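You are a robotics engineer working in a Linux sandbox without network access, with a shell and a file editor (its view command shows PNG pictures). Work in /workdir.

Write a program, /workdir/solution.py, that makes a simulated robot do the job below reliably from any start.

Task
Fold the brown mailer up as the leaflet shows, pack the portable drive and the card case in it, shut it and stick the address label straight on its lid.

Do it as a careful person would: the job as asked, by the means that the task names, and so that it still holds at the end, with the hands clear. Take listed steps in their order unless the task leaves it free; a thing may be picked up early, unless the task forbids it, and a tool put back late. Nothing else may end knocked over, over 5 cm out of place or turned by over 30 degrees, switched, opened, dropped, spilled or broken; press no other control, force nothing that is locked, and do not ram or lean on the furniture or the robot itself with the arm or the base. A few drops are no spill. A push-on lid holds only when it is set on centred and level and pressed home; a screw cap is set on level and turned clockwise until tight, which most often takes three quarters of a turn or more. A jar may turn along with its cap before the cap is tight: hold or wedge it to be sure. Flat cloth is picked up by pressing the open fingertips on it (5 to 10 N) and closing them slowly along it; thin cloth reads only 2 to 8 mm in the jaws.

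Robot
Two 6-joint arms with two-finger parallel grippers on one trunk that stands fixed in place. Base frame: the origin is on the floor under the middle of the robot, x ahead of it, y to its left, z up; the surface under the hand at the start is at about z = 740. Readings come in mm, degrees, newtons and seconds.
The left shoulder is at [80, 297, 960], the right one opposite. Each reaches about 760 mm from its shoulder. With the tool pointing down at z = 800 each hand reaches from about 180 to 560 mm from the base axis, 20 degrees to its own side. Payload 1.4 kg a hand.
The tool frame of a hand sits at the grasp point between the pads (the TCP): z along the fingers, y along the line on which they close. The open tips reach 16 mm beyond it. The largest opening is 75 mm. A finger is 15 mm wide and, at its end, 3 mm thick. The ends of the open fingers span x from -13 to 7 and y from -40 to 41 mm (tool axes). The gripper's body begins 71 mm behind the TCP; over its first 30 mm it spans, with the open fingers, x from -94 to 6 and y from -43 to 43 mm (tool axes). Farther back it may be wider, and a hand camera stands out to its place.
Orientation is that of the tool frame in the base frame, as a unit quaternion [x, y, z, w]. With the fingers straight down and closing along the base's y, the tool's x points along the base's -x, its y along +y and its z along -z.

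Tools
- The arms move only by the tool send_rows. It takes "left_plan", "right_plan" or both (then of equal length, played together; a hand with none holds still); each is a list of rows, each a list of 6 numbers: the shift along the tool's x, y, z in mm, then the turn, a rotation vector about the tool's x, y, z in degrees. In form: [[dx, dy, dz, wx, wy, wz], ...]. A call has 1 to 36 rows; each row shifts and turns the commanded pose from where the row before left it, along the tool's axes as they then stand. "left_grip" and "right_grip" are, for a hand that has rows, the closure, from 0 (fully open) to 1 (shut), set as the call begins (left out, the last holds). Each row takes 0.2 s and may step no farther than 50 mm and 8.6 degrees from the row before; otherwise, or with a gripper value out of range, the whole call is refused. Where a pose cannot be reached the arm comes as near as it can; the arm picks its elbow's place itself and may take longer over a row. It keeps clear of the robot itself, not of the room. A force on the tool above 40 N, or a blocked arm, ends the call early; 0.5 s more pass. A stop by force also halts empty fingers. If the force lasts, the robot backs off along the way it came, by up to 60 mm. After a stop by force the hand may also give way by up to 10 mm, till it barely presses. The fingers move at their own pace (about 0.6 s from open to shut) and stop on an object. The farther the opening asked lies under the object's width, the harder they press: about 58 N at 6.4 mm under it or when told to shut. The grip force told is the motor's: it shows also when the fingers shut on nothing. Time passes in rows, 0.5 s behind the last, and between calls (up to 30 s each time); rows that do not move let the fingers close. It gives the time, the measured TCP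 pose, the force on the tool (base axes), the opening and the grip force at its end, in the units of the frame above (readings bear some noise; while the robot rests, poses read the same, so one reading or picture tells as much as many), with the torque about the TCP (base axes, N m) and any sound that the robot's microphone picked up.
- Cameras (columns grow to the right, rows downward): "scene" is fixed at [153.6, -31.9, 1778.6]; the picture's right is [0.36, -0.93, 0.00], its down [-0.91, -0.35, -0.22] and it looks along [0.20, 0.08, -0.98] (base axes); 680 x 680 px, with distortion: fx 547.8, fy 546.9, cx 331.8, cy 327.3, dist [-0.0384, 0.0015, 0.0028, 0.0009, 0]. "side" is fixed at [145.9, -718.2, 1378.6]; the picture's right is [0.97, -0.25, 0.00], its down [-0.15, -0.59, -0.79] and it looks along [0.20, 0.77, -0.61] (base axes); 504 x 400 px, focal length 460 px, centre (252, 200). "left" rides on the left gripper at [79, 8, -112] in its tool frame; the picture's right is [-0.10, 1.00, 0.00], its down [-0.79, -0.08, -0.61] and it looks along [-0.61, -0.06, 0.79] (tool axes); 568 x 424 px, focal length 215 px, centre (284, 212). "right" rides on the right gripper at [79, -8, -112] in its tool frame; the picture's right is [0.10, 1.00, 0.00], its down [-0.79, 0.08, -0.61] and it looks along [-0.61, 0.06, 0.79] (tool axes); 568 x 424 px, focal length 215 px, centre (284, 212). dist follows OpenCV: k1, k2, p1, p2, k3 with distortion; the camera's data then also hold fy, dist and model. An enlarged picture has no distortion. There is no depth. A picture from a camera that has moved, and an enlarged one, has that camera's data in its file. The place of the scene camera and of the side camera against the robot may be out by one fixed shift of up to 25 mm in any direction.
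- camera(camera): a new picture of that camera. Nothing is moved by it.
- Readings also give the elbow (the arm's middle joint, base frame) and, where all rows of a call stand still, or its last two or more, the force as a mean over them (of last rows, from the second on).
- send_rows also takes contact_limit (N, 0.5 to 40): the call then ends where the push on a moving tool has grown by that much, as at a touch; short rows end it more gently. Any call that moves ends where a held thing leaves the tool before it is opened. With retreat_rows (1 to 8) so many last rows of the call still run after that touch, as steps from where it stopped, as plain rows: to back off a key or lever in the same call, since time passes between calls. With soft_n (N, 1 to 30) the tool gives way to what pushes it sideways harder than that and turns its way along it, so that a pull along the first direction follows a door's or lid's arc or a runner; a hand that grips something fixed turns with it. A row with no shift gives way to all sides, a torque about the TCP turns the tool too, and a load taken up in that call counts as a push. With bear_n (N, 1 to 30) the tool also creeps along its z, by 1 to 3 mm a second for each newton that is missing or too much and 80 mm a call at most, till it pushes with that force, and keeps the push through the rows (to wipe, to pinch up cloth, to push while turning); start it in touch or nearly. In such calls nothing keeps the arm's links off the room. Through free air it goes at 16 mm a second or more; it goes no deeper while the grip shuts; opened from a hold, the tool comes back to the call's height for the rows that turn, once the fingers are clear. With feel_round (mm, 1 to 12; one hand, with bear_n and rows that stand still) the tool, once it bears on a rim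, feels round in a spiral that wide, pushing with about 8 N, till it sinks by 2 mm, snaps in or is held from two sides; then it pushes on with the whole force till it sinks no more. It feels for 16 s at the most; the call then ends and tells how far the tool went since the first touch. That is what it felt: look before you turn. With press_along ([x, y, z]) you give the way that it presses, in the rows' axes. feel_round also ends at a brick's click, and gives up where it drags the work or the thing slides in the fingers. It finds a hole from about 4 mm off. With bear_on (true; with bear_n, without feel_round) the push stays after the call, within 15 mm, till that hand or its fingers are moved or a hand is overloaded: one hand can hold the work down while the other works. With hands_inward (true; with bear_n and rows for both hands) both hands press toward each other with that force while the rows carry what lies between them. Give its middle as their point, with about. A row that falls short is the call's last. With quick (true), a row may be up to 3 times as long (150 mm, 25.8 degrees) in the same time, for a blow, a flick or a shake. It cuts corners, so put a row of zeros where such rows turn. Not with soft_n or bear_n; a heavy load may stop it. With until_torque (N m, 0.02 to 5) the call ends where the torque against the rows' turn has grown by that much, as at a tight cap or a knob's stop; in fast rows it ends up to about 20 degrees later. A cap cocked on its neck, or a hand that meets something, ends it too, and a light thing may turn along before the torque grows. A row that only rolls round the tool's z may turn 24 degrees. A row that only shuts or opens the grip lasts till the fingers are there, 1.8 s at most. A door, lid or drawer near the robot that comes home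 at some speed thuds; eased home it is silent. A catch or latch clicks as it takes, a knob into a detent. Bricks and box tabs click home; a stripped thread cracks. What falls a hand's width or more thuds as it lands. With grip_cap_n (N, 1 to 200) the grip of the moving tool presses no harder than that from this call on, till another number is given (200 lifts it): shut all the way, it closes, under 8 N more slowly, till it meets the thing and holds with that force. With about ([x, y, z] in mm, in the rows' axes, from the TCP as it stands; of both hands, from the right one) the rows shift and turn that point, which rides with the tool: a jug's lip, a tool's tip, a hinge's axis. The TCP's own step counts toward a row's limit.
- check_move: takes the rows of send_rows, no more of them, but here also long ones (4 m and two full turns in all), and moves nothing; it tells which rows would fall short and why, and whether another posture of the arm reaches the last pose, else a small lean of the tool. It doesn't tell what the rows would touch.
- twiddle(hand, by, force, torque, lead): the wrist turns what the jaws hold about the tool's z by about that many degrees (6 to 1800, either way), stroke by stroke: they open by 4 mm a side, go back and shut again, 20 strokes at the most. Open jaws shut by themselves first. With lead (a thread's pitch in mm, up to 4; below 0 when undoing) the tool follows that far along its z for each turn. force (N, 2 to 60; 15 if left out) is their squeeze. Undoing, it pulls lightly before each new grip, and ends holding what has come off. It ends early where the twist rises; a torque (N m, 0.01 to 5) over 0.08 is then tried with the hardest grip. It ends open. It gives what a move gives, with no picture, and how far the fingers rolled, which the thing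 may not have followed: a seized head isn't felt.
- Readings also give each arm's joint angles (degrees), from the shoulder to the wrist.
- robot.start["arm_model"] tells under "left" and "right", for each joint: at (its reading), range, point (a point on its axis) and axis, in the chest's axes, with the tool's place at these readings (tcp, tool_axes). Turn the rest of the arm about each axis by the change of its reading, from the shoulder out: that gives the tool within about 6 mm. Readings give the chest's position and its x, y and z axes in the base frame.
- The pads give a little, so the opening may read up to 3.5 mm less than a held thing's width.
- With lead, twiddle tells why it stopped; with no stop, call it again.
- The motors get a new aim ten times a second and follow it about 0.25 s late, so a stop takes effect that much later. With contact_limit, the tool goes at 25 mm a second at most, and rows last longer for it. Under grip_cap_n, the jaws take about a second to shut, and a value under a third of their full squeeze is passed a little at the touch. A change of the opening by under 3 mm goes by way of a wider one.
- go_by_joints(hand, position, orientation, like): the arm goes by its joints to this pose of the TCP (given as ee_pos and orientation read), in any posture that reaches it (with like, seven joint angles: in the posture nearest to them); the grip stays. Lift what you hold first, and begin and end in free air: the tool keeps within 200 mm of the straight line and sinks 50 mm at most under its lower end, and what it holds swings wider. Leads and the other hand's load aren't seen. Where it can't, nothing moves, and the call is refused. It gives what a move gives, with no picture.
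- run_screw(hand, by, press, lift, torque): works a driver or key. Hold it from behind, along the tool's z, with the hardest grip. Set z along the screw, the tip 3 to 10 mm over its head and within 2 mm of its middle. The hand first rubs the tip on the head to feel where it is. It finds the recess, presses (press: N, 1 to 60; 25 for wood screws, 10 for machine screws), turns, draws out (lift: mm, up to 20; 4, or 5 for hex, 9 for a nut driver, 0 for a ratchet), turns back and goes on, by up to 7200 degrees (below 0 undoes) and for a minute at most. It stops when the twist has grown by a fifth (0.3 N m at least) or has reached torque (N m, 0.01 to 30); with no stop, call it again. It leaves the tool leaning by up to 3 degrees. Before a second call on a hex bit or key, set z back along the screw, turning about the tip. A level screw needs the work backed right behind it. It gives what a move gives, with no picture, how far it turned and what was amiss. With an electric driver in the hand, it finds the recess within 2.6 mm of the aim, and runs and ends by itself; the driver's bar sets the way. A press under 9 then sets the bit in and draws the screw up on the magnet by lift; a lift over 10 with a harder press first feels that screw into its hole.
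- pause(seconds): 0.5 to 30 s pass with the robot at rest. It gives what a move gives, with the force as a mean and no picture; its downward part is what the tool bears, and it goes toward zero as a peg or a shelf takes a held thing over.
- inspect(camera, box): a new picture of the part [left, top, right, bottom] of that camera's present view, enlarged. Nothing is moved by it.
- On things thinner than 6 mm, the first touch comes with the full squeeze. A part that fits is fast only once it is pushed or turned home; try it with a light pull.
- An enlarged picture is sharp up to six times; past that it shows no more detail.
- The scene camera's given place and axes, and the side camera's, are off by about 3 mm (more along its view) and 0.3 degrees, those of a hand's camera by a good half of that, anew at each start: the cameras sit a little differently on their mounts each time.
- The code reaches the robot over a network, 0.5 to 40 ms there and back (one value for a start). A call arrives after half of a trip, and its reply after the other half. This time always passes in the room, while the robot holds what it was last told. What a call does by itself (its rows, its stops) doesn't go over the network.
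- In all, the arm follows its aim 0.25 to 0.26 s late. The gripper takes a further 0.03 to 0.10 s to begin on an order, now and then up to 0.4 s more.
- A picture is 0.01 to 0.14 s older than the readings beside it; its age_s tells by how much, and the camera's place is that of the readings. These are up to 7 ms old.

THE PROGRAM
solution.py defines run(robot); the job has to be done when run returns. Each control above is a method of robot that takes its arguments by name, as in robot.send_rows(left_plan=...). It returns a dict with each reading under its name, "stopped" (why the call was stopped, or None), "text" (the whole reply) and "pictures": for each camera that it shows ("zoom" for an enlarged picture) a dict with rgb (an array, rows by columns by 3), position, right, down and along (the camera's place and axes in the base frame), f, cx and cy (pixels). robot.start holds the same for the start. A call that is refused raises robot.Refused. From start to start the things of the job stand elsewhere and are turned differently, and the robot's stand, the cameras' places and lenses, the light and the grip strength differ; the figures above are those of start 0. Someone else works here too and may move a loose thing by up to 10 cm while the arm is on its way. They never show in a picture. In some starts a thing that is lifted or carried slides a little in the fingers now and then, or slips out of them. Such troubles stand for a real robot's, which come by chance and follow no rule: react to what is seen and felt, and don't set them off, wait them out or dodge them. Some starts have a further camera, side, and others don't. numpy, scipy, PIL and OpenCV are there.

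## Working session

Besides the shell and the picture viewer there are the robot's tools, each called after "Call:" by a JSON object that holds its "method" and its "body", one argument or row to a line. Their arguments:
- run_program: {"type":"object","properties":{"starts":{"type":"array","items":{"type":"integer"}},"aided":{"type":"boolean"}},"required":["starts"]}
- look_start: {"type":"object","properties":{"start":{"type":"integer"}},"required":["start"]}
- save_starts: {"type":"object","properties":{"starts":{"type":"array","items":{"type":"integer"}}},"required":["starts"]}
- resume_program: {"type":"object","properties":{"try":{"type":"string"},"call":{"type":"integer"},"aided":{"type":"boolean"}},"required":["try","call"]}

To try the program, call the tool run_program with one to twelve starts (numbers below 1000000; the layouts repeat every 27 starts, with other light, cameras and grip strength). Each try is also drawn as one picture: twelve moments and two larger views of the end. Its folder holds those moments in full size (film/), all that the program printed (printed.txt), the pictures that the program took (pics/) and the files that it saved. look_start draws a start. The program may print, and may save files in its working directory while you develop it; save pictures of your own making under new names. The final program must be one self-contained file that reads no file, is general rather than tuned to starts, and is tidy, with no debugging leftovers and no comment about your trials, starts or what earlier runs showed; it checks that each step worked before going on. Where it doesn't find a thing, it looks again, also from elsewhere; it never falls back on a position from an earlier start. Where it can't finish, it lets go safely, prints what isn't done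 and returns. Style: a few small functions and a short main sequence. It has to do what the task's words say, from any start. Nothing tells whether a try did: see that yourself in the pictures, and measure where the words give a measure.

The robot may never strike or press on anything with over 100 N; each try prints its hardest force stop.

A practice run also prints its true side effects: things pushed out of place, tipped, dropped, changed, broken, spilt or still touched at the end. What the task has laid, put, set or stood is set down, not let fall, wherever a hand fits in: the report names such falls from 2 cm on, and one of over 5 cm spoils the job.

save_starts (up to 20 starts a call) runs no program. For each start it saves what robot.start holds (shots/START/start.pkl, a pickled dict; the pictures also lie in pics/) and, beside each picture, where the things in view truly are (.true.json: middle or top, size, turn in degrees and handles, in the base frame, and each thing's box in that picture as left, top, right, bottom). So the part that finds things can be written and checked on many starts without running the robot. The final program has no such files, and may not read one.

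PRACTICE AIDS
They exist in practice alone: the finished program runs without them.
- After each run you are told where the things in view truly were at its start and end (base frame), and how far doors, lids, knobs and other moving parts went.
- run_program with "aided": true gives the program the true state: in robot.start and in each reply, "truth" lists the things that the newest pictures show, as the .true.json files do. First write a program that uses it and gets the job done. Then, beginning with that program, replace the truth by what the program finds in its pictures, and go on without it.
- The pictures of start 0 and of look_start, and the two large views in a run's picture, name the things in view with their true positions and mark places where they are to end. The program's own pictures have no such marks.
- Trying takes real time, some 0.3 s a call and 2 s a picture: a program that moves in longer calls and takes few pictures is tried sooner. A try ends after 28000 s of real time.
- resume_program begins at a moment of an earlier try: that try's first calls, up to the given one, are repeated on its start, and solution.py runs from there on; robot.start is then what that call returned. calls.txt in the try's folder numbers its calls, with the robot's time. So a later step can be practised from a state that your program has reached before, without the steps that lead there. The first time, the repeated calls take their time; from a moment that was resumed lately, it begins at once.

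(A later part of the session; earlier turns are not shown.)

```bash
cd /workdir && wc -l dev/*.py && cat dev/e_bench.py
```

```text
   190 dev/a_geom.py
   216 dev/b_see.py
     8 dev/blockeval.py
    21 dev/blockset.py
   176 dev/c_arm.py
    27 dev/calfit.py
    18 dev/calset.py
   235 dev/d_rig.py
    93 dev/design.py
    35 dev/dry.py
    11 dev/e1.py
    22 dev/e2.py
    34 dev/e3.py
    15 dev/e3b.py
    23 dev/e4.py
    21 dev/e5.py
    23 dev/e6.py
   317 dev/e_bench.py
    21 dev/evalsee.py
   314 dev/f_fold.py
   269 dev/g_lid.py
    19 dev/h_main.py
    20 dev/l1.py
    18 dev/l2.py
    23 dev/l3.py
    11 dev/lab.py
    70 dev/lib0.py
    93 dev/mock.py
    11 dev/p1.py
     9 dev/p2.py
     8 dev/reach.py
    20 dev/refit.py
    32 dev/s1.py
    42 dev/s2.py
     6 dev/s3.py
    21 dev/stages.py
    34 dev/util.py
    21 dev/x1.py
    23 dev/x2.py
    23 dev/x3.py
    15 dev/x4.py
    35 dev/x5.py
    52 dev/x6.py
    34 dev/x7.py
    16 dev/x8.py
     8 dev/x9.py
    14 dev/y1.py
    26 dev/y2.py
    22 dev/y3.py
    19 dev/y4.py
    18 dev/y5.py
    17 dev/y6.py
    27 dev/z1.py
    17 dev/z2.py
   103 dev/z_dev.py
  3016 total


# ---------------------------------------------------------------- the bench

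READY = (-20, 230, 130, -25, -8, 28)
PINS = {1: (-13, 32, -95, -19, 12), -1: (-15, 32, 0, -34, 14)}
LOOKOUTS = ((290, 390, 230), (450, 290, 210), (330, 150, 230))
PRESS, TRIES, EASY = 20.0, 4, 1.0


def go(rig, s, *places, **options):
    rig.move({s: [rig.at(s, *place) for place in places]}, **options)


def dwell(rig, seconds):
    """A fold that is held sets further."""
    rig.reply = rig.robot.pause(seconds=seconds)
    rig.clicks += rig.reply["text"].count("click")


def aside(rig, s, place=READY):
    """A pose beside the mailer, however that is turned."""
    u, v, z, heading, lean_x, lean_y = place
    x, y = rig.mailer[:2, 3]
    T = hand(max(x, 350) + u, s * max(s * y + v, -60), TABLE + z, s * heading, lean_x, s * lean_y)
    return rig.within_reach(s, unstretched(s, T))


def step_aside(rig, place):
    rig.move({s: [aside(rig, s, place)] for s in HAND})
    rig.settle(*HAND)


def see(rig, *guesses, moved=4.0, crease=None):
    """Takes both hands aside and looks at the mailer; from other places too, till it is made out."""
    for place in (READY, (-70, 190, 190, 0, -10, 25), (0, 270, 200, -70, -10, 30)):
        if attempt(rig, step_aside, place) and rig.look([1, -1, "scene"], *guesses, moved=moved, crease=crease):
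            return
    raise Stuck("the mailer cannot be made out")


def locate(rig, thing, hands, finder):
    """Looks for a thing from one place after another."""
    for x, y, z in LOOKOUTS:
        rig.move({s: [rig.within_reach(s, hand(x, s * y, TABLE + z, 0, -10, 0))] for s in hands})
        for camera in ("scene", *hands):
            share, place = finder(rig.view(camera)); say(rig, thing, camera, share, place)
            if share > FOUND:
                rig.places[thing] = vec(*place)
                return rig.places[thing]
    raise Stuck(f"the {thing} is nowhere to be seen")


def locate_loose(rig, thing):
    s, place, spans = (-1, (470, -400, 0), (230, 220, 48)) if thing == "label" else (1, (430, 230, 0), (300, 280, 90))
    locate(rig, thing, [s], lambda view: find_block(view, thing, place, spans))


def calibrate(rig):
    """Shows the flat mailer to each hand's camera from several sides."""
    for s in HAND:
        rig.move({-s: [aside(rig, -s, (-20, 330, 170, -60, 0, 10))], s: [aside(rig, s)]}, grip=1)
        for i, place in enumerate(((-20, 120, 120, -90, 0, 25), (70, 70, 100, 0, -25, 0),
                                   (-10, 10, 100, -45, 0, 0), (30, 60, 100, 50, 0, 10))):
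            rig.move({s: [aside(rig, s, place)]})
            rig.look([s, "scene"], moved=2 if i else FAR)
    see(rig)


def survey(rig):
    rig.mean[FAULTS["mailer"]] = locate(rig, "mailer", HAND, lambda view: find_blank(view, rig.angles))
    calibrate(rig)
    locate(rig, "leaflet", HAND, find_leaflet)
    for thing in THINGS:
        locate_loose(rig, thing)


# For each part of the work: how far ahead and to the right of the mailer's middle it needs room.
ROOM = {"flat": ((310, 155), (75, 270)), "walls": ((85, 262),), "right side": ((125, 345), (105, 392)),
        "packing": ((215, 175),), "lid": ((215, 175),), "label": ((70, 190),)}


def station(rig, work):
    """Where the mailer should lie for this work: in both arms' reach, clear of the leaflet and the label's feeder."""
    far, middle, _ = rig.places["leaflet"]
    x = {"flat": np.clip(385, far - 372, far - 312), "walls": min(408, far - 205), "right side": min(400, far - 205),
         "packing": 370 + np.clip(4.5 * heading_of(rig.mailer), 0, 60), "lid": min(370, far - 238), "label": 490}[work]
    y = np.clip(middle + 40, -100, -25) if work == "flat" else -25
    feeder = apply(on_table(*rig.places["label"]), corners(np.linspace(-45, 97, 20), np.linspace(-60, 60, 17), [0]))
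    for ahead, aside in ROOM[work]:
        y = feeder[feeder[:, 0] < x + ahead, 1].max(initial=y - aside) + aside
    return on_table(x, y, 12 * (work == "label"))


def plant(rig, s, x, y, *lean, height=3, grip=1.0, force=PRESS):
    """Presses the fingertips on the card, or on what lies on it up to this height."""
    go(rig, s, (x, y, 110, *lean), (x, y, height + 22, *lean), grip=grip, grip_cap_n=200)
    rig.rests[s] = rig.touch(s, rig.at(s, x, y, height, *lean), lowest=-6 - height), TIP
    rig.move({s: [rig.bearing(s, force)]}, step=12)


def hold_down(rig, s, *place, **options):
    plant(rig, s, *place, **options)
    confirm(rig, -s)


def confirm(rig, camera):
    before = rig.mailer
    rig.look([camera, "scene"])
    need(np.linalg.norm((rig.mailer - before)[:2, 3]) < 10, "the mailer has been moved")


def let_up(rig, s, height=110):
    T, _ = rig.rests.pop(s)
    rig.move({s: [T, raised(T, 12)]}, step=10)
    rig.move({s: [raised(T, height)]})
    rig.settle(s)


def halfway(start, goal):
    """A place on the mailer's way that keeps it off the label's feeder."""
    return on_table(min(start[0, 3], goal[0, 3]), max(start[1, 3], goal[1, 3]), (heading_of(start) + heading_of(goal)) / 2)


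def turnable(rig):
    return all(rig.angles["outer", s] < 15 for s in HAND)


def tow(rig, goals, slack):
    """Takes fingertips that bear on the card to these poses; the aims run ahead by as much as friction demands."""
    leads = {s: apply(rig.aimed(s), TIP) - apply(rig.where(s), TIP) for s in goals}
    for _ in range(14):
        rig.move({s: [pose(leads[s]) @ goals[s] if s in goals else aside(rig, s)] for s in HAND}, step=10)
        shorts = {s: rig.short(s, T) * (1, 1, 0) for s, T in goals.items()}
        if np.linalg.norm(list(shorts.values()), axis=1).max() < slack:
            break
        for s, short in shorts.items():
            leads[s] = np.clip(leads[s] + short + 0.3 * (rig.load(s) - 9) * Z, -60, 60)


def drag(rig, goal):
    """Slides the mailer along under the fingertips, which cling to it better than the table does.
    Turning it takes both hands, on the side flaps."""
    ahead = np.clip(370 - min(rig.mailer[0, 3], goal[0, 3]), 0, 100) * (rig.angles["back"] < 10)
    spots = {s: (ahead, 140, -90, 0, 15) for s in HAND} if turnable(rig) else {1: PINS[1]}
    for s, spot in spots.items():
        plant(rig, s, *spot, height=20 if rig.packed else 3, force=9)
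    tips = {s: apply(inv(rig.mailer) @ rig.where(s), TIP) * (1, s, 1) for s in spots}
    for place, slack in ((halfway(rig.mailer, goal), 20), (goal, 3)):
        rig.mean[FAULTS["mailer"]] = *place[:2, 3], heading_of(place)
        tow(rig, {s: rig.at(s, *tips[s], *spot[2:]) for s, spot in spots.items()}, slack)
    rig.rests.update({s: (rig.where(s), TIP) for s in spots})
    rig.move({s: [rig.bearing(s, 5)] for s in spots}, step=8)
    for s in spots:
        let_up(rig, s)


def lies_at(rig, goal, slack=12.0):
    off = inv(goal) @ rig.mailer
    return np.hypot(*off[:2, 3]) < slack and abs(heading_of(off)) < slack / 3


def bring(rig, work, mover=drag, slack=12.0):
    for tries_left in range(TRIES, -1, -1):
        goal = station(rig, work)
        if mover is drag and not turnable(rig):
            goal = pose(goal[:3, 3], rig.mailer[:3, :3])
        if lies_at(rig, goal, slack if tries_left else 2 * slack):
            return
        need(tries_left, "the mailer cannot be slid to where there is room", Beaten)
        attempt(rig, mover, goal)
        see(rig, moved=FAR)


def withdraw(rig):
    """Lets go of the card and takes the hands back the way their fingers point, then up; or else straight up."""
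    for s in sorted(HAND, key=lambda s: s in rig.rests):
        rig.rests.pop(s, None)
        for back in (60, 0, 0):
            with suppress(Stuck):
                opening = max(rig.opening(s) + 12, 50 * (rig.opening(s) > 7))
                if apply(rig.where(s), TIP)[2] < TABLE + 250 and opening < 72:
                    rig.move({s: [rig.where(s)]}, grip=1 - opening / 75, grip_cap_n=200, wait=3)
                T = rig.where(s) @ pose((0, 0, -back))
                rig.move({s: [T, raised(T, max(TABLE + 130 - apply(T, TIP)[2], 0))]}, step=15)
                rig.settle(s)
                break


def attempt(rig, action, *arguments):
    """Runs an action; where it gets stuck, frees the hands. Tells whether it ran to its end."""
    try:
        action(rig, *arguments)
        return True
    except Stuck as reason:
        print(f"Backing off, as {reason}."); peek(rig, 'stuck')
        withdraw(rig)
        return False


# ---------------------------------------------------------------- the drive and the card case

def footprint(thing, place):
    length, width = THINGS[thing][0][:2]
    return apply(on_table(*place), corners(np.linspace(-0.5, 0.5, 5) * length, np.linspace(-0.5, 0.5, 3) * width, [0]))


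def zones(rig, thing):
    """Outlines of where a loose thing must not lie: where the mailer and the hands will go, the leaflet,
    the other thing, and beyond the bench's edges."""
    far, middle, _ = rig.places["leaflet"]
    flat, parts = station(rig, "flat"), []
    blank = np.vstack([apply(folded(rig.angles)[name], panel[3]) for name, panel in PANELS.items()])
    parts.append(apply(rig.mailer, blank))
    if rig.angles["back"] < 20:
        parts = [np.vstack([apply(T, blank) for T in (rig.mailer, halfway(rig.mailer, flat), flat)]),
                 apply(flat, corners((150, 245), (0, 255), [0]))]
    parts += [corners((0, 500), (-900, 900), [0]), corners((far - 20, 1200), (-900, middle + 255), [0]),
              corners((far + 90, 1200), (-900, 900), [0]), corners((0, 1200), (middle + 485, 1200), [0])]
    parts += [footprint(other, rig.places[other]) for other in SLOTS if other != thing]
    return [cv2.convexHull(np.float32(part[:, :2])) for part in parts]


def clearance(outlines, thing, place):
    return min(-cv2.pointPolygonTest(outline, (x, y), True)
               for outline in outlines for x, y, _ in footprint(thing, place))


def grasp_on(place, way):
    """The left hand across a thing that lies at this place."""
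    flip, lean, tilt = way
    return on_table(*place) @ turned(flip) @ hand(0, 0, 6 + abs(tilt) / 6, 0, lean, tilt)


def way_for(rig, places, leans):
    """A way to grasp that the arm can take at the first place and keep, without its tilt, at the others;
    and the room that it leaves, which a stretched elbow brings down to EASY."""
    def room_of(way):
        grasps = [grasp_on(places[0], way)] + [grasp_on(place, (0, way[1], 0)) for place in places[1:]]
        poses = [raised(T, height) for T in grasps for height in (0, 55)]
        return min(rig.room(1, poses, 75), np.interp(elbow(1, poses), (16, 52, 64), (0, EASY, 5)))

    return roomiest([(flip, lean, tilt) for tilt in (0, -7, 7, -14, 14) for lean in leans for flip in (0, 180)], room_of, 5)


def sight(rig, thing, goal, leans):
    """Hovers over a thing till it is seen twice in the same place. Returns the grasp and its lean."""
    for looks in range(2 * TRIES):
        place = rig.places[thing]
        way, ease = way_for(rig, [place, goal], leans)
        need(ease > 0, f"the {thing} lies out of reach")
        T = grasp_on(place, way)
        over = [raised(rig.aimed(1), max(TABLE + 100 - rig.aimed(1)[2, 3], 0)), raised(T, 90)]
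        rig.move({1: over * bool(np.linalg.norm(rig.short(1, T)[:2]) > 20) + [raised(T, 55 - 10 * (looks % 2))]}, grip=0)
        rig.settle(1)
        view = rig.view(1)
        share, seen = max((find_block(view, thing, place, spans) for spans in ((12, 12, 12), (120, 120, 90))), key=first); say(rig, thing, 1, share, seen)
        if share < FOUND:
            locate_loose(rig, thing)
            continue
        rig.places[thing] = vec(*seen[:2], place[2] + wrap(seen[2] - place[2], 180))
        if looks and np.abs(rig.places[thing] - place).max() < 5:
            return grasp_on(rig.places[thing], way), way[1]
    raise Stuck(f"the {thing} is not where it was seen")


def set_down(rig, thing, end):
    """Lowers a held thing till it stands, and lets it go."""
    rig.touch(1, end, start=apply(rig.where(1), TIP)[2] - apply(end, TIP)[2] - 3, stride=3, carrying=True)
    rig.grip(1, 1 - (THINGS[thing][0][1] + 8) / 75); say(rig, 1, 'set')
    rig.move({1: [raised(rig.where(1), 30)]}, step=10)


def carry(rig, thing, goal, leans, way_in):
    """Picks a thing up and sets it down at the goal; way_in(pose at the goal) gives the waypoints to it."""
    T, lean = sight(rig, thing, goal, leans)
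    width = THINGS[thing][0][1]
    rig.reach(1, raised(T, 20), grip=max(1 - (width + 20) / 75, 0), step=15)
    rig.touch(1, raised(rig.aimed(1), -20), start=12, lowest=-1, stride=3)
    need(rig.short(1, T)[2] > -7, f"a finger came down on the {thing}")
    rig.grip(1, 1, force=30); say(rig, 1, 'gripped')
    need(abs(rig.opening(1) - width) < 5, f"the jaws missed the {thing}")
    end = grasp_on(goal, (0, lean, 0))
    try:
        rig.move({1: [raised(T, 30), *way_in(end)]}, step=20, carrying=True)
    except Stuck:
        if rig.opening(1) > width - 6 and "left the tool" not in rig.reply["text"]:
            set_down(rig, thing, raised(rig.where(1), end[2, 3] - rig.where(1)[2, 3]))
        raise
    rig.places[thing] = vec(*goal)
    need(rig.opening(1) > width - 6, f"the {thing} slipped out of the jaws")
    set_down(rig, thing, end)


def out_of_the_way(rig, thing):
    place = rig.places[thing]
    return clearance(zones(rig, thing), thing, place) > 5 and way_for(rig, [place], PACKING_LEANS)[1] > EASY


def set_aside(rig, thing):
    """Moves a thing to the far left of the bench, lying as it will be packed."""
    outlines, middle = zones(rig, thing), rig.places["leaflet"][1]
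    places = [(x, y, 0) for x in range(540, 700, 10) for y in middle + np.arange(150, 470, 10)]
    goal = max(places, key=lambda place: min(clearance(outlines, thing, place), 20) + place[1] / 100
               - max(np.hypot(place[0] - 60, place[1] - 300) - 500, 0) / 8); say(rig, thing, 'goal', clearance(outlines, thing, goal), goal)
    leans = (-28, -40, -50, -15, 0, 12, 25)
    if way_for(rig, [rig.places[thing], goal], leans)[1] <= 0:
        goal = (340, rig.places[thing][1], 0)
    carry(rig, thing, goal, leans, lambda end: [raised(end, 30), raised(end, 16)])
    sight(rig, thing, goal, PACKING_LEANS)


def clear_bench(rig):
    for thing in sorted(SLOTS, key=lambda thing: -rig.places[thing][0]) * TRIES:
        if not out_of_the_way(rig, thing):
            attempt(rig, set_aside, thing)
    see(rig)
```

```bash
cd /workdir && cat dev/g_lid.py dev/h_main.py
```

```text
# ---------------------------------------------------------------- packing

BESIDE_BOX = (-40, 230, 130, 0, -28, 0)


def inside_box(rig, thing):
    """Looks into the box. Tells whether the thing lies there."""
    slot = rig.mailer @ pose((*SLOTS[thing], 0))
    if abs(apply(inv(rig.mailer) @ rig.where(1), TIP)[1]) > WIDTH:
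        go(rig, 1, BESIDE_BOX)
    for lean in (-15, -28):
        go(rig, 1, (-25, SLOTS[thing][1], 105, 0, lean, 0), grip=0)
        view = rig.view(1)
        view.hide([apply(rig.mailer @ folded(rig.angles)["front"], PANELS["front"][3])], 2)
        share, place = find_block(view, thing, (*slot[:2, 3], heading_of(slot)), (30, 50, 24), 2.5); say(rig, thing, 'in box', share, place)
        if share > FOUND:
            return True
    see(rig)
    locate_loose(rig, thing)
    return np.all(np.abs(apply(inv(rig.mailer), (*rig.places[thing][:2], 0))[:2]) < (DEPTH - 15, WIDTH - 20))


def put_in(rig, thing):
    goal = rig.mailer @ pose((*SLOTS[thing], 0))

    def way_in(end):
        shifts = ((-44, 230 - SLOTS[thing][1], 35), (-35, 175 - SLOTS[thing][1], 85), (-15, 0, 85), (-8, 0, 55), (0, 0, 22))
        return [pose(rig.mailer[:3, :3] @ shift) @ end for shift in shifts]

    go(rig, 1, BESIDE_BOX)
    if way_for(rig, [rig.places[thing]], PACKING_LEANS)[1] < EASY:
        set_aside(rig, thing)
    carry(rig, thing, (*goal[:2, 3], heading_of(goal)), PACKING_LEANS, way_in)


def pack(rig):
    bring(rig, "packing", slack=9)
    for thing, _ in product(SLOTS, range(TRIES + 2)):
        if thing not in rig.packed:
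            attempt(rig, put_in, thing)
            if inside_box(rig, thing):
                rig.packed.add(thing)
    need(rig.packed == set(SLOTS), "not everything can be put in", Beaten)
    see(rig)


# ---------------------------------------------------------------- the lid

LID_END = 244.6
BY_BOX = (-50, 125, 130, -45, -22, 15)


def lid_slope(rig):
    return 180 - rig.angles["back"] - rig.angles["lid"]


def pin_load(rig, s):
    """Holds the box down by what is packed in it."""
    go(rig, s, BY_BOX)
    hold_down(rig, s, *PINS[s], height=20, force=16)


def leave_load(rig, s):
    let_up(rig, s)
    go(rig, s, BY_BOX)


def bend_flap(rig):
    """Pinches the tuck flap by its corner and turns it over while the lid leans back."""
    def held(slope, flap, out=0.0):
        T = folded({**rig.angles, "lid": 180 - rig.angles["back"] - slope, "flap": flap})["flap"]
        return rig.mailer @ T @ beside_card(1, (LID_END + 38, 62, HALF), -48) @ pose((0, 0, -out))

    bring(rig, "lid")
    pin_load(rig, -1)
    slope, flap = lid_slope(rig), rig.angles["flap"]
    rig.move({1: [rig.at(1, 40, 190, 235, -90, 0, 35), held(slope, flap, 50)]}, grip=0.5)
    rig.move({1: [held(slope, flap)]}, step=12)
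    rig.grip(1, 1, force=45); say(rig, 1, 'pinched')
    rig.move({1: [held(*stage) for stage in ((102, max(25, flap)), (112, 55), (120, 85), (124, 116))]}, step=10); tr(rig, -1, 'bent')
    rig.move({1: [held(*stage) for stage in ((110, 85), (97, 64), (84, 56), (90, 56))]}, step=15)
    rig.grip(1, 0.6)
    rig.move({1: [held(90, 56, 70), rig.at(1, 20, 230, 230, -80, 0, 30)]}, step=20)
    go(rig, 1, READY)
    leave_load(rig, -1)


def crimp_wing(rig, s):
    """One finger pushes a wing round its crease, with a wide swing since the lid gives way;
    then the jaws squeeze the fold till it has set beyond square."""
    def jaws(ahead, beyond, opening=52.0, force=0.0):
        lid = rig.mailer @ folded(rig.angles)["lid"]
        tip = vec(182, (WING + beyond) * s, HALF + ahead - opening / 2)
        push = force * unit(vec(0, -ahead * s, max(beyond, 0) + 1e-3))
        T = rig.within_reach(s, lid @ beside_card(s, tip, -28) @ pose(-TIP), Z, 12)
        return rig.pushing(s, T, (inv(rig.mailer) @ lid)[:3, :3] @ push * (1, s, 1))

    bring(rig, "lid")
    pin_load(rig, -s)
    rig.move({s: [jaws(-18, 78), jaws(-20, 40)]}, grip=1 - 52 / 75, grip_cap_n=200)
    swing = ((22, 38, 1.5), (43, 30, 2.5), (48, 15, 3.5), (43, -4, 4))
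    rig.move({s: [jaws(ahead, beyond, force=force) for ahead, beyond, force in swing]}, step=8)
    rig.move({s: [jaws(35, -17, 40, 4)]}, step=3, grip=1 - 40 / 75)
    for opening in (29, 18, 8):
        rig.move({s: [jaws(opening - 4, -24, opening)]}, step=3, grip=1 - opening / 75)
    dwell(rig, 20); tr(rig, s, 'squeezed')
    rig.move({s: [jaws(35, -15, 42), jaws(35, 15, 42), jaws(35, 15, 42) @ pose((0, 0, -60))]}, step=8, grip=1 - 42 / 75)
    go(rig, s, READY)
    leave_load(rig, -s)


def fold_lid(rig):
    fold(rig, "flap", 48, bend_flap, {"flap": 57, "lid": 0, "back": rig.angles["back"]})
    for s in HAND:
        fold(rig, ("wing", s), 88, crimp_wing, {("wing", s): 97, "lid": 0, "back": rig.angles["back"]})


def back_stop(rig, s):
    """Plants the fingertips on the table behind the box."""
    go(rig, s, (85, 160, 70, 0, 0, 35), (88, 28, 25, 0, 4, 39), (75, 28, 20, 0, 7, 39), grip=1, step=25)
    rig.rests[s] = rig.touch(s, rig.at(s, 73, 28, 3, 0, 7, 39)), TIP
    rig.move({s: [rig.bearing(s, 15)]}, step=12)
    confirm(rig, -s)


def on_lid(rig, slope, flap, below):
    """The left hand's aim at which one fingertip holds the tuck flap at this angle, so far below its crease,
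    and the other one lies on the lid."""
    poses = folded({**rig.angles, "lid": 180 - rig.angles["back"] - slope, "flap": flap})
    tilt = min(slope - np.degrees(np.arcsin((below * sind(flap) + HALF) / 46)), 10)
    tip = apply(poses["flap"], (LID_END + below, -22, 0)) + 4.5 * Z
    T = about(tip, Y * tilt) @ hand(tip[0] + 23, tip[1], tip[2], -90, 0, 38 + 0.25 * slope)
    spring = (flap - rig.angles["flap"]) / 6 * np.clip((below - 16) / 14, 0, 1)
    return rig.pushing(1, rig.mailer @ T, spring * poses["flap"][:3, 2] + 1.5 * poses["lid"][:3, 2])


def dab(rig, places, force):
    """Presses straight down on the shut lid with the left hand's fingertips, at one place after another."""
    def finger(x, y):
        return rig.at(1, x, y, HEIGHT + 3, 0, -20, 28)

    rig.move({1: [raised(finger(*places[0]), 60), raised(finger(*places[0]), 25)]}, grip=1, grip_cap_n=200)
    level = (rig.touch(1, finger(*places[0]), start=15) - finger(*places[0]))[2, 3]
    for i, place in enumerate(places):
        T = raised(finger(*place), level)
        way = [raised(rig.rests[1][0], 7), raised(T, 7)] if i else []
        rig.rests[1] = T, TIP
        rig.move({1: way + [rig.bearing(1, force)]}, step=6, wait=2)


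def tuck_lid(rig):
    """Brings the lid down while a fingertip curls its flap in behind the front wall."""
    bring(rig, "lid")
    back_stop(rig, -1)
    rest = rig.angles["flap"]
    T = on_lid(rig, lid_slope(rig), rest, 30)
    go(rig, 1, (30, 200, 225, -90, 0, 50), grip=1 - 46 / 75)
    rig.move({1: [raised(T, 25), T]}, step=15)
    way = ((75, rest + 4, 30), (58, rest + 8, 30), (47, rest + 13, 30), (41, 88, 30), (36, 104, 30), (29, 106, 30),
           (22, 106, 30), (14, 100, 28), (8, 88, 16), (3, 86, 6), (-3, 86, -4))
    for stage in (stage for stage in way if stage[0] < lid_slope(rig)):
        rig.move({1: [on_lid(rig, *stage)]}, step=6); say(rig, 1, str(stage))
        need(rig.load(1) < 20 or stage[0] < 5, "the lid jams on the box")
    dwell(rig, 20); tr(rig, -1, 'shut')
    rig.move({1: [raised(rig.aimed(1), 60)]}, step=5)
    go(rig, 1, READY)
    let_up(rig, -1, 20)
    go(rig, -1, (88, 28, 25, 0, 4, 39), (85, 160, 70, 0, 0, 35))


def shut(rig):
    closed = {"lid": 88, "back": 90, "flap": 90, ("wing", 1): 92, ("wing", -1): 92}
    fold(rig, "lid", 78, tuck_lid, closed, {"lid": 45, "back": 88, "flap": 60})
    dab(rig, [(-40, 0)], 9)
    dwell(rig, 10)
    let_up(rig, 1, 60)
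    see(rig, closed)
    need(lid_slope(rig) < 6, "the lid does not stay down")


# ---------------------------------------------------------------- the label

LABEL_SPOT = pose((-1.5, -20, HEIGHT + 3.5))
PEEL = ((-10, 6), (-25, 30), (-35, 75))


def push(rig, goal):
    """Pushes the shut box along by its front wall."""
    go(rig, 1, (-90, 0, 110, 0, -12, 0), (-88, 0, 46, 0, -22, 0), grip=0)
    rig.move({1: [rig.at(1, -74, 0, 46, 0, -24, 0), goal @ hand(-70, 0, 46, 0, -30, 0)]}, step=8); say(rig, 1, 'pushed')
    rig.move({1: [goal @ hand(-95, 0, 48, 0, -30, 0), goal @ hand(-90, 0, 120, 0, -15, 0)]}, step=15)
    rig.mean[FAULTS["mailer"]] = *goal[:2, 3], heading_of(goal)


def on_label(L, way, ahead=0.0, up=0.0):
    """The right hand, nearly level, on the near edge of a label that lies at L; or so far from there."""
    pitch, swivel = way
    return L @ pose((ahead - 29, 0, up), turn(Y * pitch) @ turn(Z * swivel) @ np.stack([Y, Z, X], 1)) @ pose(-TIP)


def label_pose(rig):
    return raised(on_table(*rig.places["label"]), THINGS["label"][0][3])


def label_shows(rig, place, spans, lift=0.0, cameras=(-1, "scene")):
    """The best sighting of the label near a place, and how clear it is."""
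    return max((find_block(rig.view(camera, vec(*place[:2], TABLE + 70), 150), "label", place, spans, lift)
                for camera in cameras), key=first)


def label_way(rig):
    """A way to hold the label that the arm can keep from the feeder to the lid."""
    steps = [(label_pose(rig), step) for step in ((-40, 3), (0, 0), *PEEL)]
    steps += [(rig.mailer @ LABEL_SPOT, step) for step in ((14, 55), (1, 5), (-46, 25))]
    return roomiest([(pitch, swivel) for pitch in (28, 35, 42) for swivel in (20, 10, 0, 30, -10, -20)],
                    lambda way: rig.room(-1, [on_label(L, way, *step) for L, step in steps]))[0]


def take_label(rig, way):
    """Pinches the edge that stands out from the feeder and peels the label off."""
    rig.move({-1: [rig.within_reach(-1, unstretched(-1, label_pose(rig) @ hand(-70, 0, 80, 0, -15, 0)))]}, grip=0)
    share, place = label_shows(rig, rig.places["label"], (110, 110, 24), cameras=[-1]); say(rig, 'label', -1, share, place)
    need(share > FOUND, "the label is not where it was seen")
    rig.places["label"] = place
    L = label_pose(rig)
    rig.move({-1: [on_label(L, way, -40, 60)]}, grip=0.6)
    rig.reach(-1, on_label(L, way, -40, 3))
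    rig.reach(-1, on_label(L, way), step=8); tr(rig, -1, 'round label')
    rig.grip(-1, 1, force=20)
    rig.move({-1: [on_label(L, way, *step) for step in PEEL]}, step=5)
    share, _ = label_shows(rig, place, (0, 0, 0), cameras=[-1]); say(rig, 'label', 'left on feeder', share, _)
    need(share < 0.7, "the label has stayed on its feeder")


def lay_label(rig, way):
    """Lets the label's far edge down on the lid and rolls the rest after it. The other hand pins it
    while the jaws slide off."""
    L = rig.mailer @ LABEL_SPOT
    rig.move({-1: [on_label(L, way, 0, 100)]}, step=20, carrying=True)
    rig.reach(-1, on_label(L, way, 14, 55), step=20, carrying=True); tr(rig, 1, 'hover')
    offset = rig.aimed(-1) @ inv(on_label(L, way, 14, 55))
    rig.move({-1: [offset @ on_label(L, way, *step) for step in ((13, 42), (9, 32), (5, 21), (2, 11), (1, 5))]}, step=4); say(rig, -1, 'laid')
    dab(rig, [(25, -20)], 9); tr(rig, 1, 'pinned')
    rig.move({-1: [offset @ on_label(L, way, 3, 7)]}, step=4, grip=1 - 6 / 75, wait=3)
    rig.move({-1: [offset @ on_label(L, way, *step) for step in ((-7, 8), (-16, 9), (-26, 11), (-46, 25))]}, step=3); tr(rig, 1, 'out')
    rig.move({-1: [on_label(L, way, -50, 70), rig.at(-1, *READY)]})
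    let_up(rig, 1, 20)


def stick_label(rig):
    bring(rig, "label", push, 25)
    for tries_left in range(TRIES, -1, -1):
        way = label_way(rig)
        if attempt(rig, take_label, way):
            break
        need(tries_left, "the label cannot be taken from its feeder", Beaten)
        locate_loose(rig, "label")
    attempt(rig, lay_label, way)


def press_label(rig):
    dab(rig, [(x, -20) for x in (28, 39, 17, 6, -6, -17, -28, -39)], 9)
    let_up(rig, 1, 60)
    see(rig)
    spot = rig.mailer @ LABEL_SPOT
    share, place = label_shows(rig, (*spot[:2, 3], heading_of(spot)), (30, 30, 24), -9); say(rig, 'label', 'on lid', share, place - (*spot[:2, 3], heading_of(spot)))
    need(share > FOUND and abs(place[2] - heading_of(spot)) < 8, "the label does not lie straight on the lid", Beaten)


# ---------------------------------------------------------------- the job

JOB = (("finding the things", survey), ("making room", clear_bench), ("raising the front and back walls", raise_walls),
       ("turning the ears in", turn_ears), ("closing the side walls", close_sides), ("packing", pack),
       ("folding the lid's flap and wings", fold_lid), ("shutting the lid", shut),
       ("laying the label on the lid", stick_label), ("pressing the label on", press_label))


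def run(robot):
    rig = Rig(robot)
    for i, (_, step) in enumerate(JOB):
        try:
            need(any(attempt(rig, step) for _ in range(TRIES)), "a step gets stuck again and again", Beaten)
        except Beaten as reason:
            withdraw(rig)
            print(f"Stopped, as {reason}. Not done:", ", ".join(what for what, _ in JOB[i:]))
            return
```

```bash
cd /workdir && cat dev/f_fold.py
```

```text
# ---------------------------------------------------------------- folding the walls

def fold(rig, name, least, action, *outcomes):
    """Repeats an action on a crease till it is seen to rest at this angle at least. The outcomes are the likely angles.
    For a crease on one side, the action is told the side."""
    panel, *side = [name] if isinstance(name, str) else name
    for _ in range(TRIES + 2):
        if rig.angles[name] >= least:
            return
        attempt(rig, action, *side)
        see(rig, *outcomes, {name: rig.angles[name]}, moved=8, crease=name)
    need(rig.angles[name] >= least - 6, f"the mailer's {panel} crease springs back", Beaten)


def scoop(rig, s, x, crease, edge, most, pushes):
    """Bends a flat flap up to this angle: one pad, nearly upright, slides along the table to its edge,
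    pushes on it and takes it along. The pushes are the forces at the start and at the end."""
    length, push = edge - crease, pushes[0]
    lean, _ = roomiest((-20, -25, -30, -35, -40), lambda lean: elbow(s, [rig.at(s, x, edge - 30, 20, 0, lean, 7)]), 66)

    def pad(angle, out=0.0, up=0.0):
        place = (x, crease + length * cosd(angle) + out, length * sind(angle) + up)
        return rig.at(s, *place, 0, lean, 7) @ pose((0, -30 * s, 0))

    rig.move({s: [unstretched(s, pad(0, 30, 100)), pad(0, 6, 50), pad(0, 6, 20)]}, grip=1 - 60 / 75)
    level = (rig.touch(s, pad(0, 6, 2)) - pad(0, 6))[2, 3]; say(rig, s, 'touched', pad(0, 0, level))
    counter = {-s: [rig.bearing(-s, PRESS + 1, (0, -push / 2))]}
    rig.move({s: [rig.pushing(s, pad(0, 0, level), (0, -push, -6))], **counter}, step=8); say(rig, s, 'at edge', pad(0, 0, level))
    for angle, step in ((0, 1.5), (2, 1.5), (4, 1.5), (7, 2), (12, 3), (20, 3.5), (30, 3.5), (38, 3.5), (most, 3.5)):
        T, push = pad(angle, 0, level), np.interp(angle, (20, most), pushes)
        rig.move({s: [rig.pushing(s, T, (0, -push, 2 * (angle > 5) - angle / 12))]}, step=step); say(rig, s, str(angle), T)
        if np.linalg.norm(rig.short(s, T)[:2]) > 1.6 * push:
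            break
    dwell(rig, 3)
    way_out = [pad(max(angle, 20)), pad(40, 20), pad(40, 30, 20), unstretched(s, pad(10, 30, 90))]
    rig.move({s: way_out, -s: [rig.bearing(-s, PRESS)]}, step=15)


def lift_wing(rig, s):
    """Bends a wing of the lid up; the left one is the handle for raising the front and the back wall."""
    bring(rig, "flat")
    hold_down(rig, -s, 180, 35, -40, -28, 26)
    scoop(rig, s, 195, WING, 141, 50, (15, 15))
    let_up(rig, -s)


def tipped_panels(tipped, back, wing):
    """The panels' poses while the blank is tipped up round the front wall's crease."""
    poses = folded({"back": back, ("wing", 1): wing})
    return {name: about(vec(-DEPTH, 0, HALF), -Y * tipped) @ T for name, T in poses.items()}


def on_wing(rig, tipped, back, wing, swivel):
    """The pose that holds the left wing at these angles; the pads swivel on it, so that the arm can follow."""
    T = rig.mailer @ tipped_panels(tipped, back, wing)["wing", 1] @ beside_card(1, (197, 117, HALF), swivel)
    return rig.within_reach(1, T, T[:3, 1], 3)


def beside_card(s, point, swivel):
    """A tool pose in a flat panel's frame: the pads parallel to the card, the fingers coming in from side s."""
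    return pose(point, turn(Z * swivel * s) @ turn(-X * 90 * s) @ DOWN)


def wing_stage(back, most=38):
    """How the wing is held while the back wall stands at this angle."""
    backs = (0, 15, 30, 45, 60, 75, 90, 105, 120, 135, 150, 160)
    wing = np.interp(back, backs, (38, 34, 32, 28, 22, 12, 0, -10, -15, -22, -30, -30))
    return 0, back, min(wing, most), np.interp(back, backs, (22, 15, 8, -2, -15, -27, -37, -38, -38, -38, -40, -34))


def carry_wing(rig, stages):
    rig.move({1: [on_wing(rig, *stage) for stage in stages]}, step=20)


def swing_wing(rig, stages, forces):
    """Bends a wall's crease by the wing. The hand pushes harder where it lags, and gives way along the lid."""
    extra = out = 0.0
    for stage, force in zip(stages, forces):
        along, _, across = tipped_panels(*stage[:3])["lid"][:3, :3].T
        T = on_wing(rig, *stage)
        rig.move({1: [rig.pushing(1, pose(rig.mailer[:3, :3] @ along * out) @ T, (force + extra) * across)]}, step=14); say(rig, 1, '%.0f %.0f push %.1f out %.1f' % (*stage[:2], force + extra, out), T)
        extra = np.clip(extra + 0.12 * rig.short(1, T) @ rig.mailer[:3, :3] @ across, -force, 2.5)
        out += 0.3 * (rig.felt(1) @ along - 1.5)


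def pinch_wing(rig):
    """Comes at the wing's edge with open jaws and shuts them. Returns the back wall's angle."""
    back, wing = rig.angles["back"] + rig.angles["lid"] / 2, rig.angles["wing", 1]
    if back < 20:
        T = raised(on_wing(rig, *wing_stage(0)) @ pose((0, -7, 0)), 3)
        slope = max(wing - 20, 0)
        beside = pose(rig.mailer[:3, :3] @ vec(0, cosd(slope), sind(slope)) * 50) @ T
    else:
        along, T = (on_wing(rig, 0, back, angle, wing_stage(back)[3]) for angle in (wing, wing + 15))
        T = pose(along[:3, 3], T[:3, :3])
        beside = rig.within_reach(1, pose(-45 * along[:3, 2]) @ T, T[:3, 1], 3)
    rig.move({1: [raised(beside, 60 * (back < 20)), beside]}, grip=0.6 if back < 20 else 0.45)
    rig.move({1: [T]}, step=10); tr(rig, 1, 'at wing')
    rig.grip(1, 1, force=15); say(rig, 1, 'pinched')
    return back


def leave_wing(rig):
    rig.move({1: [rig.aimed(1) @ pose((0, -7, 0))]}, step=2, grip=0.6)
    rig.move({1: [rig.aimed(1) @ pose((0, 0, -60))]}, step=20)


def tip_front(rig):
    """Starts the front wall's crease: the wall is pinned, and the rest of the blank is tipped up by the wing."""
    fold(rig, ("wing", 1), 14, lift_wing, {("wing", 1): 30}, {("wing", 1): 15})
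    bring(rig, "flat")
    hold_down(rig, -1, -83, 20, -90, -8, 15)
    pinch_wing(rig)
    swing_wing(rig, ((10, 0, 36, 20), (22, 0, 34, 14), (35, 0, 32, 7), (48, 0, 31, -1), (60, 0, 30, -9)), [1] * 5); tr(rig, -1, 'tipped')
    dwell(rig, 6)
    carry_wing(rig, ((45, 0, 32, 4), (28, 0, 35, 16)))
    let_up(rig, -1, 80)
    carry_wing(rig, ((14, 0, 36, 16), (0, 3, 38, 16)))
    leave_wing(rig)


def lift_back(rig):
    """Starts the back wall's crease, with the floor pinned."""
    if rig.angles["back"] < 20:
        fold(rig, ("wing", 1), 14, lift_wing, {("wing", 1): 30}, {("wing", 1): 15})
    hold_down(rig, -1, -20, 45, -90, -16, 20)
    backs = np.linspace(pinch_wing(rig), 98, 7)[[1, 2, 3, 4, 5, 6, 6]]
    swing_wing(rig, [wing_stage(back) for back in backs], backs / 30); tr(rig, -1, 'up')
    dwell(rig, 10)
    carry_wing(rig, [wing_stage(back, 14) for back in (85, 65, 54)])
    leave_wing(rig)
    let_up(rig, -1)


def set_back(rig):
    """Takes the back wall over as far as it goes and holds it there."""
    bring(rig, "walls")
    hold_down(rig, -1, 0, 208, -90, 0, 21, grip=0)
    backs = np.linspace(pinch_wing(rig), 148, 8)[[1, 2, 3, 4, 5, 6, 7, 7]]
    swing_wing(rig, [wing_stage(back, 18) for back in backs], (backs - rig.angles["back"]) / 22); tr(rig, -1, 'over')
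    dwell(rig, 30)
    carry_wing(rig, [wing_stage(back) for back in (135, 120, 105, 92)])
    leave_wing(rig)
    let_up(rig, -1)


def set_front(rig):
    """Pushes the front wall over as far as it goes and holds it there."""
    def finger(angle, force):
        lean = np.clip(angle - 100, -25, -12)
        face = max(lean + 98, angle)
        outward = vec(-sind(angle), 0, -cosd(angle))
        tip = vec(-DEPTH - 62 * cosd(angle), y, 62 * sind(angle) + HALF) + 13 * vec(cosd(face), 0, -sind(face))
        return rig.pushing(1, rig.at(1, *(tip + 3.5 * outward), -90, lean, 33), -force * outward - 2 * Z * (force > 4))

    y, pin = (35, (28, 50, -110, 5, 33)) if rig.angles["back"] < 65 else (-20, (27, 86, -100, -12, 38))
    bring(rig, "walls")
    hold_down(rig, -1, *pin)
    go(rig, 1, (-110, 120, 130, -80, -15, 25), (-140, y, 90, -90, -20, 33), (-135, y, 13, -90, -25, 33), grip=1)
    way = ((25, 0), (45, 4), (60, 5), (75, 5), (90, 5), (110, 6), (130, 7), (148, 10))
    rig.move({1: [finger(*stage) for stage in way],
              -1: [rig.bearing(-1, PRESS, (-0.6 * force * sind(angle), 0)) for angle, force in way]}, step=8); tr(rig, -1, 'over')
    dwell(rig, 30)
    rig.move({1: [finger(*stage) for stage in ((130, 4), (110, 2), (85, 0))], -1: [rig.bearing(-1, PRESS)]}, step=12)
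    go(rig, 1, (-90, y, 55, -90, -20, 33), (-90, y + 60, 130, -90, -15, 25))
    let_up(rig, -1)


def raise_walls(rig):
    fold(rig, "front", 17, tip_front, {"front": 27, ("wing", 1): 35, "back": 0})
    fold(rig, "back", 38, lift_back, {"back": 50, "lid": 2, ("wing", 1): 15})
    for least in (82, 78):
        fold(rig, "front", least, set_front, {"front": 86, ("front ear", 1): -5, ("front ear", -1): -5})
        fold(rig, "back", least - 2, set_back, {"back": 84, "lid": 2, ("wing", 1): 3})


def pin_floor(rig, s):
    hold_down(rig, s, -5, 48, 0, -30, 5)


def turn_ear(rig, s, name, most=135):
    """Pushes an ear in beyond square and holds it there. The fingertip keeps low, or the wall would lean in and dig the ear
    into the side flap; in the end it sinks, which keeps the wall up."""
    way = 1 if name == "back ear" else -1

    def finger(angle, height=13):
        T = folded({**rig.angles, (name, s): angle})[name, s]
        late = np.clip((angle - 90) / 45, 0, 1)
        lean = vec(48, -42, 33) + late * vec(7, -5, -11) if way > 0 else vec(-90, -12, 46) + late * vec(0, 6, 0)
        tip = apply(T, (way * (DEPTH + height), s * (EAR + 46), -3)) * (1, s, 1)
        return rig.pushing(s, rig.at(s, *tip, *lean), T[:3, 2] * (1, s, 1) * 1.5 * (angle > 10))

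    bring(rig, "walls" if s > 0 else "right side")
    pin_floor(rig, -s)
    outward = pose(rig.mailer[:3, 1] * 45 * s)
    start = min(rig.angles[name, s] - 22, 50)
    T = finger(start, 15)
    rig.move({s: [raised(outward @ T, 105), raised(outward @ T, 25), T]}, grip=1)
    stages = np.linspace(start, most, 8)[1:]
    rig.move({s: [finger(angle, np.interp(angle, (0, 55, 70, most), (15, 21, 21, 13))) for angle in stages]}, step=8); tr(rig, -s, 'over')
    dwell(rig, 25)
    rig.move({s: [finger(110), finger(85), finger(60), raised(outward @ finger(60), 100)]}, step=15)
    let_up(rig, -s)


def turn_ears(rig, sides=(1, -1)):
    for s, wall in product(sides, ("back", "front")):
        ear = wall + " ear"
        fold(rig, (ear, s), 77, partial(turn_ear, name=ear), {(ear, s): 82, wall: rig.angles[wall]})


SWEEP = ((208, 22, -15, 50), (200, 45, -18, 50), (184, 72, -25, 45), (153, 98, -35, 38), (116, 111, -44, 30))
ROLL = ((88, 58, 28, 7), (90, 50, 20, 6), (92, 41, 10, 4), (95, 32, 0, 2))


def curl_side(rig, s):
    bring(rig, "walls" if s > 0 else "right side")
    pin_floor(rig, -s)
    scoop(rig, s, 0, 165, 228.3, 45, (13, 10))
    let_up(rig, -s)


def flatten_side(rig, s):
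    """Takes some of the curl out of a side flap by holding it down."""
    bring(rig, "walls" if s > 0 else "right side")
    pin_floor(rig, -s)
    bends = np.linspace(rig.angles["inner", s] + 20, 10, 5)
    go(rig, s, (0, 180, 110, 0, -20, 5), grip=1)
    go(rig, s, *[(0, 168 + 48 * cosd(bend), 48 * sind(bend) + 3, 0, -20, 5) for bend in bends], step=10)
    rig.rests[s] = rig.touch(s, rig.at(s, 0, 216, 3, 0, -20, 5)), TIP
    rig.move({s: [rig.bearing(s, 10)]}, step=12)
    dwell(rig, 25)
    let_up(rig, s)
    let_up(rig, -s)
    see(rig, {("inner", s): 17}, crease=("inner", s))


def sweep_side(rig, s):
    """The shut fingers slide under the curled end of a side flap and swing it upright."""
    go(rig, s, (10, 245, 70, 0, -15, 50), (10, 245, 25, 0, -15, 50), grip=1, grip_cap_n=200)
    level = apply(rig.touch(s, rig.at(s, 10, 245, 4, 0, -15, 50)), TIP)[2] - TABLE
    go(rig, s, (10, 245, level + 3, 0, -15, 50), (10, 213, level + 3, 0, -15, 50), step=8)
    for i, (y, z, back, out) in enumerate(SWEEP):
        go(rig, s, (10 + 5 * i, y, z, 0, back, out), step=12)


def roll_side(rig, s):
    """One finger rolls the flap over and down into the box while the other backs the outer wall.
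    It presses near the creases, so that both of them bend. A flap that is half rolled is met lower down."""
    def jaws(y, z, lean, force):
        return rig.pushing(s, rig.at(s, 30, y, z, 0, -46, lean), -force * Z)

    if rig.angles["outer", s] + rig.angles["top", s] < 55:
        sweep_side(rig, s); tr(rig, s, 'swept')
        way = ((104, 96, 30, 0), (84, 79, 30, 1))
    else:
        rig.move({s: [jaws(215, 110, 45, 0), jaws(190, 68, 50, 0)]}, grip=1 - 54 / 75)
        way = ((130, 72, 45, 0), (102, 74, 35, 1))
    rig.move({s: [jaws(*stage) for stage in (*way, (87, 68, 30, 4))]}, step=7, grip=1 - 54 / 75)
    rig.grip(s, 1 - 28 / 75); tr(rig, s, 'narrowed')
    let_up(rig, -s)
    go(rig, -s, READY)
    for stage in ROLL:
        rig.move({s: [jaws(*stage)]}, step=4); say(rig, s, str(stage))
        above = apply(rig.where(s), TIP)[2] - TABLE - stage[1]
        need(rig.load(s) < 20 and above < 17, "an inner wall jams on the ears")
        need(above > -12 or stage != ROLL[0], "a side flap has slipped off the finger")


def latch_side(rig, s):
    """The bar between the jaws presses the double wall down; the jaws, loose and gently shut by turns,
    guide its tabs into the floor."""
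    clicks = rig.clicks
    rig.rests[s] = rig.at(s, 30, 95, 20, 0, -48, -3), BAR
    rig.grip(s, 1 - 13 / 75)
    for again in range(2 * TRIES):
        rig.move({s: [raised(rig.rests[s][0], 5)]}, step=4)
        if again:
            rig.grip(s, 1, force=7)
        for force in range(12, 45, 5):
            rig.move({s: [rig.bearing(s, force)]}, step=4)
            if rig.load(s) > 25 or rig.clicks > clicks:
                break
        dwell(rig, 3); tr(rig, -s, 'held %d' % force)
        rig.grip(s, 1 - 13 / 75)
        dwell(rig, 6)
        if rig.clicks > clicks:
            break
    rig.move({s: [rig.bearing(s, 0)]}, step=10)
    rig.grip(s, 0.6)
    let_up(rig, s)
    need(rig.clicks > clicks, "an inner wall's tabs do not click home")


def close_side(rig, s):
    if rig.angles["outer", s] < 15:
        turn_ears(rig, [s])
        fold(rig, ("inner", s), 10, curl_side, {("inner", s): 15})
        for _ in range(2):
            if rig.angles["inner", s] > 20:
                flatten_side(rig, s)
    bring(rig, "walls" if s > 0 else "right side", slack=25)
    pin_floor(rig, -s)
    roll_side(rig, s)
    latch_side(rig, s)


def close_sides(rig):
    for s in (-1, 1):
        closed = {("outer", s): 90, ("top", s): 81, ("inner", s): 99, ("front ear", s): 90, ("back ear", s): 90}
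        sprung = {("outer", s): 47, ("top", s): 32, ("inner", s): 34}
        fold(rig, ("outer", s), 82, close_side, closed, sprung)
```

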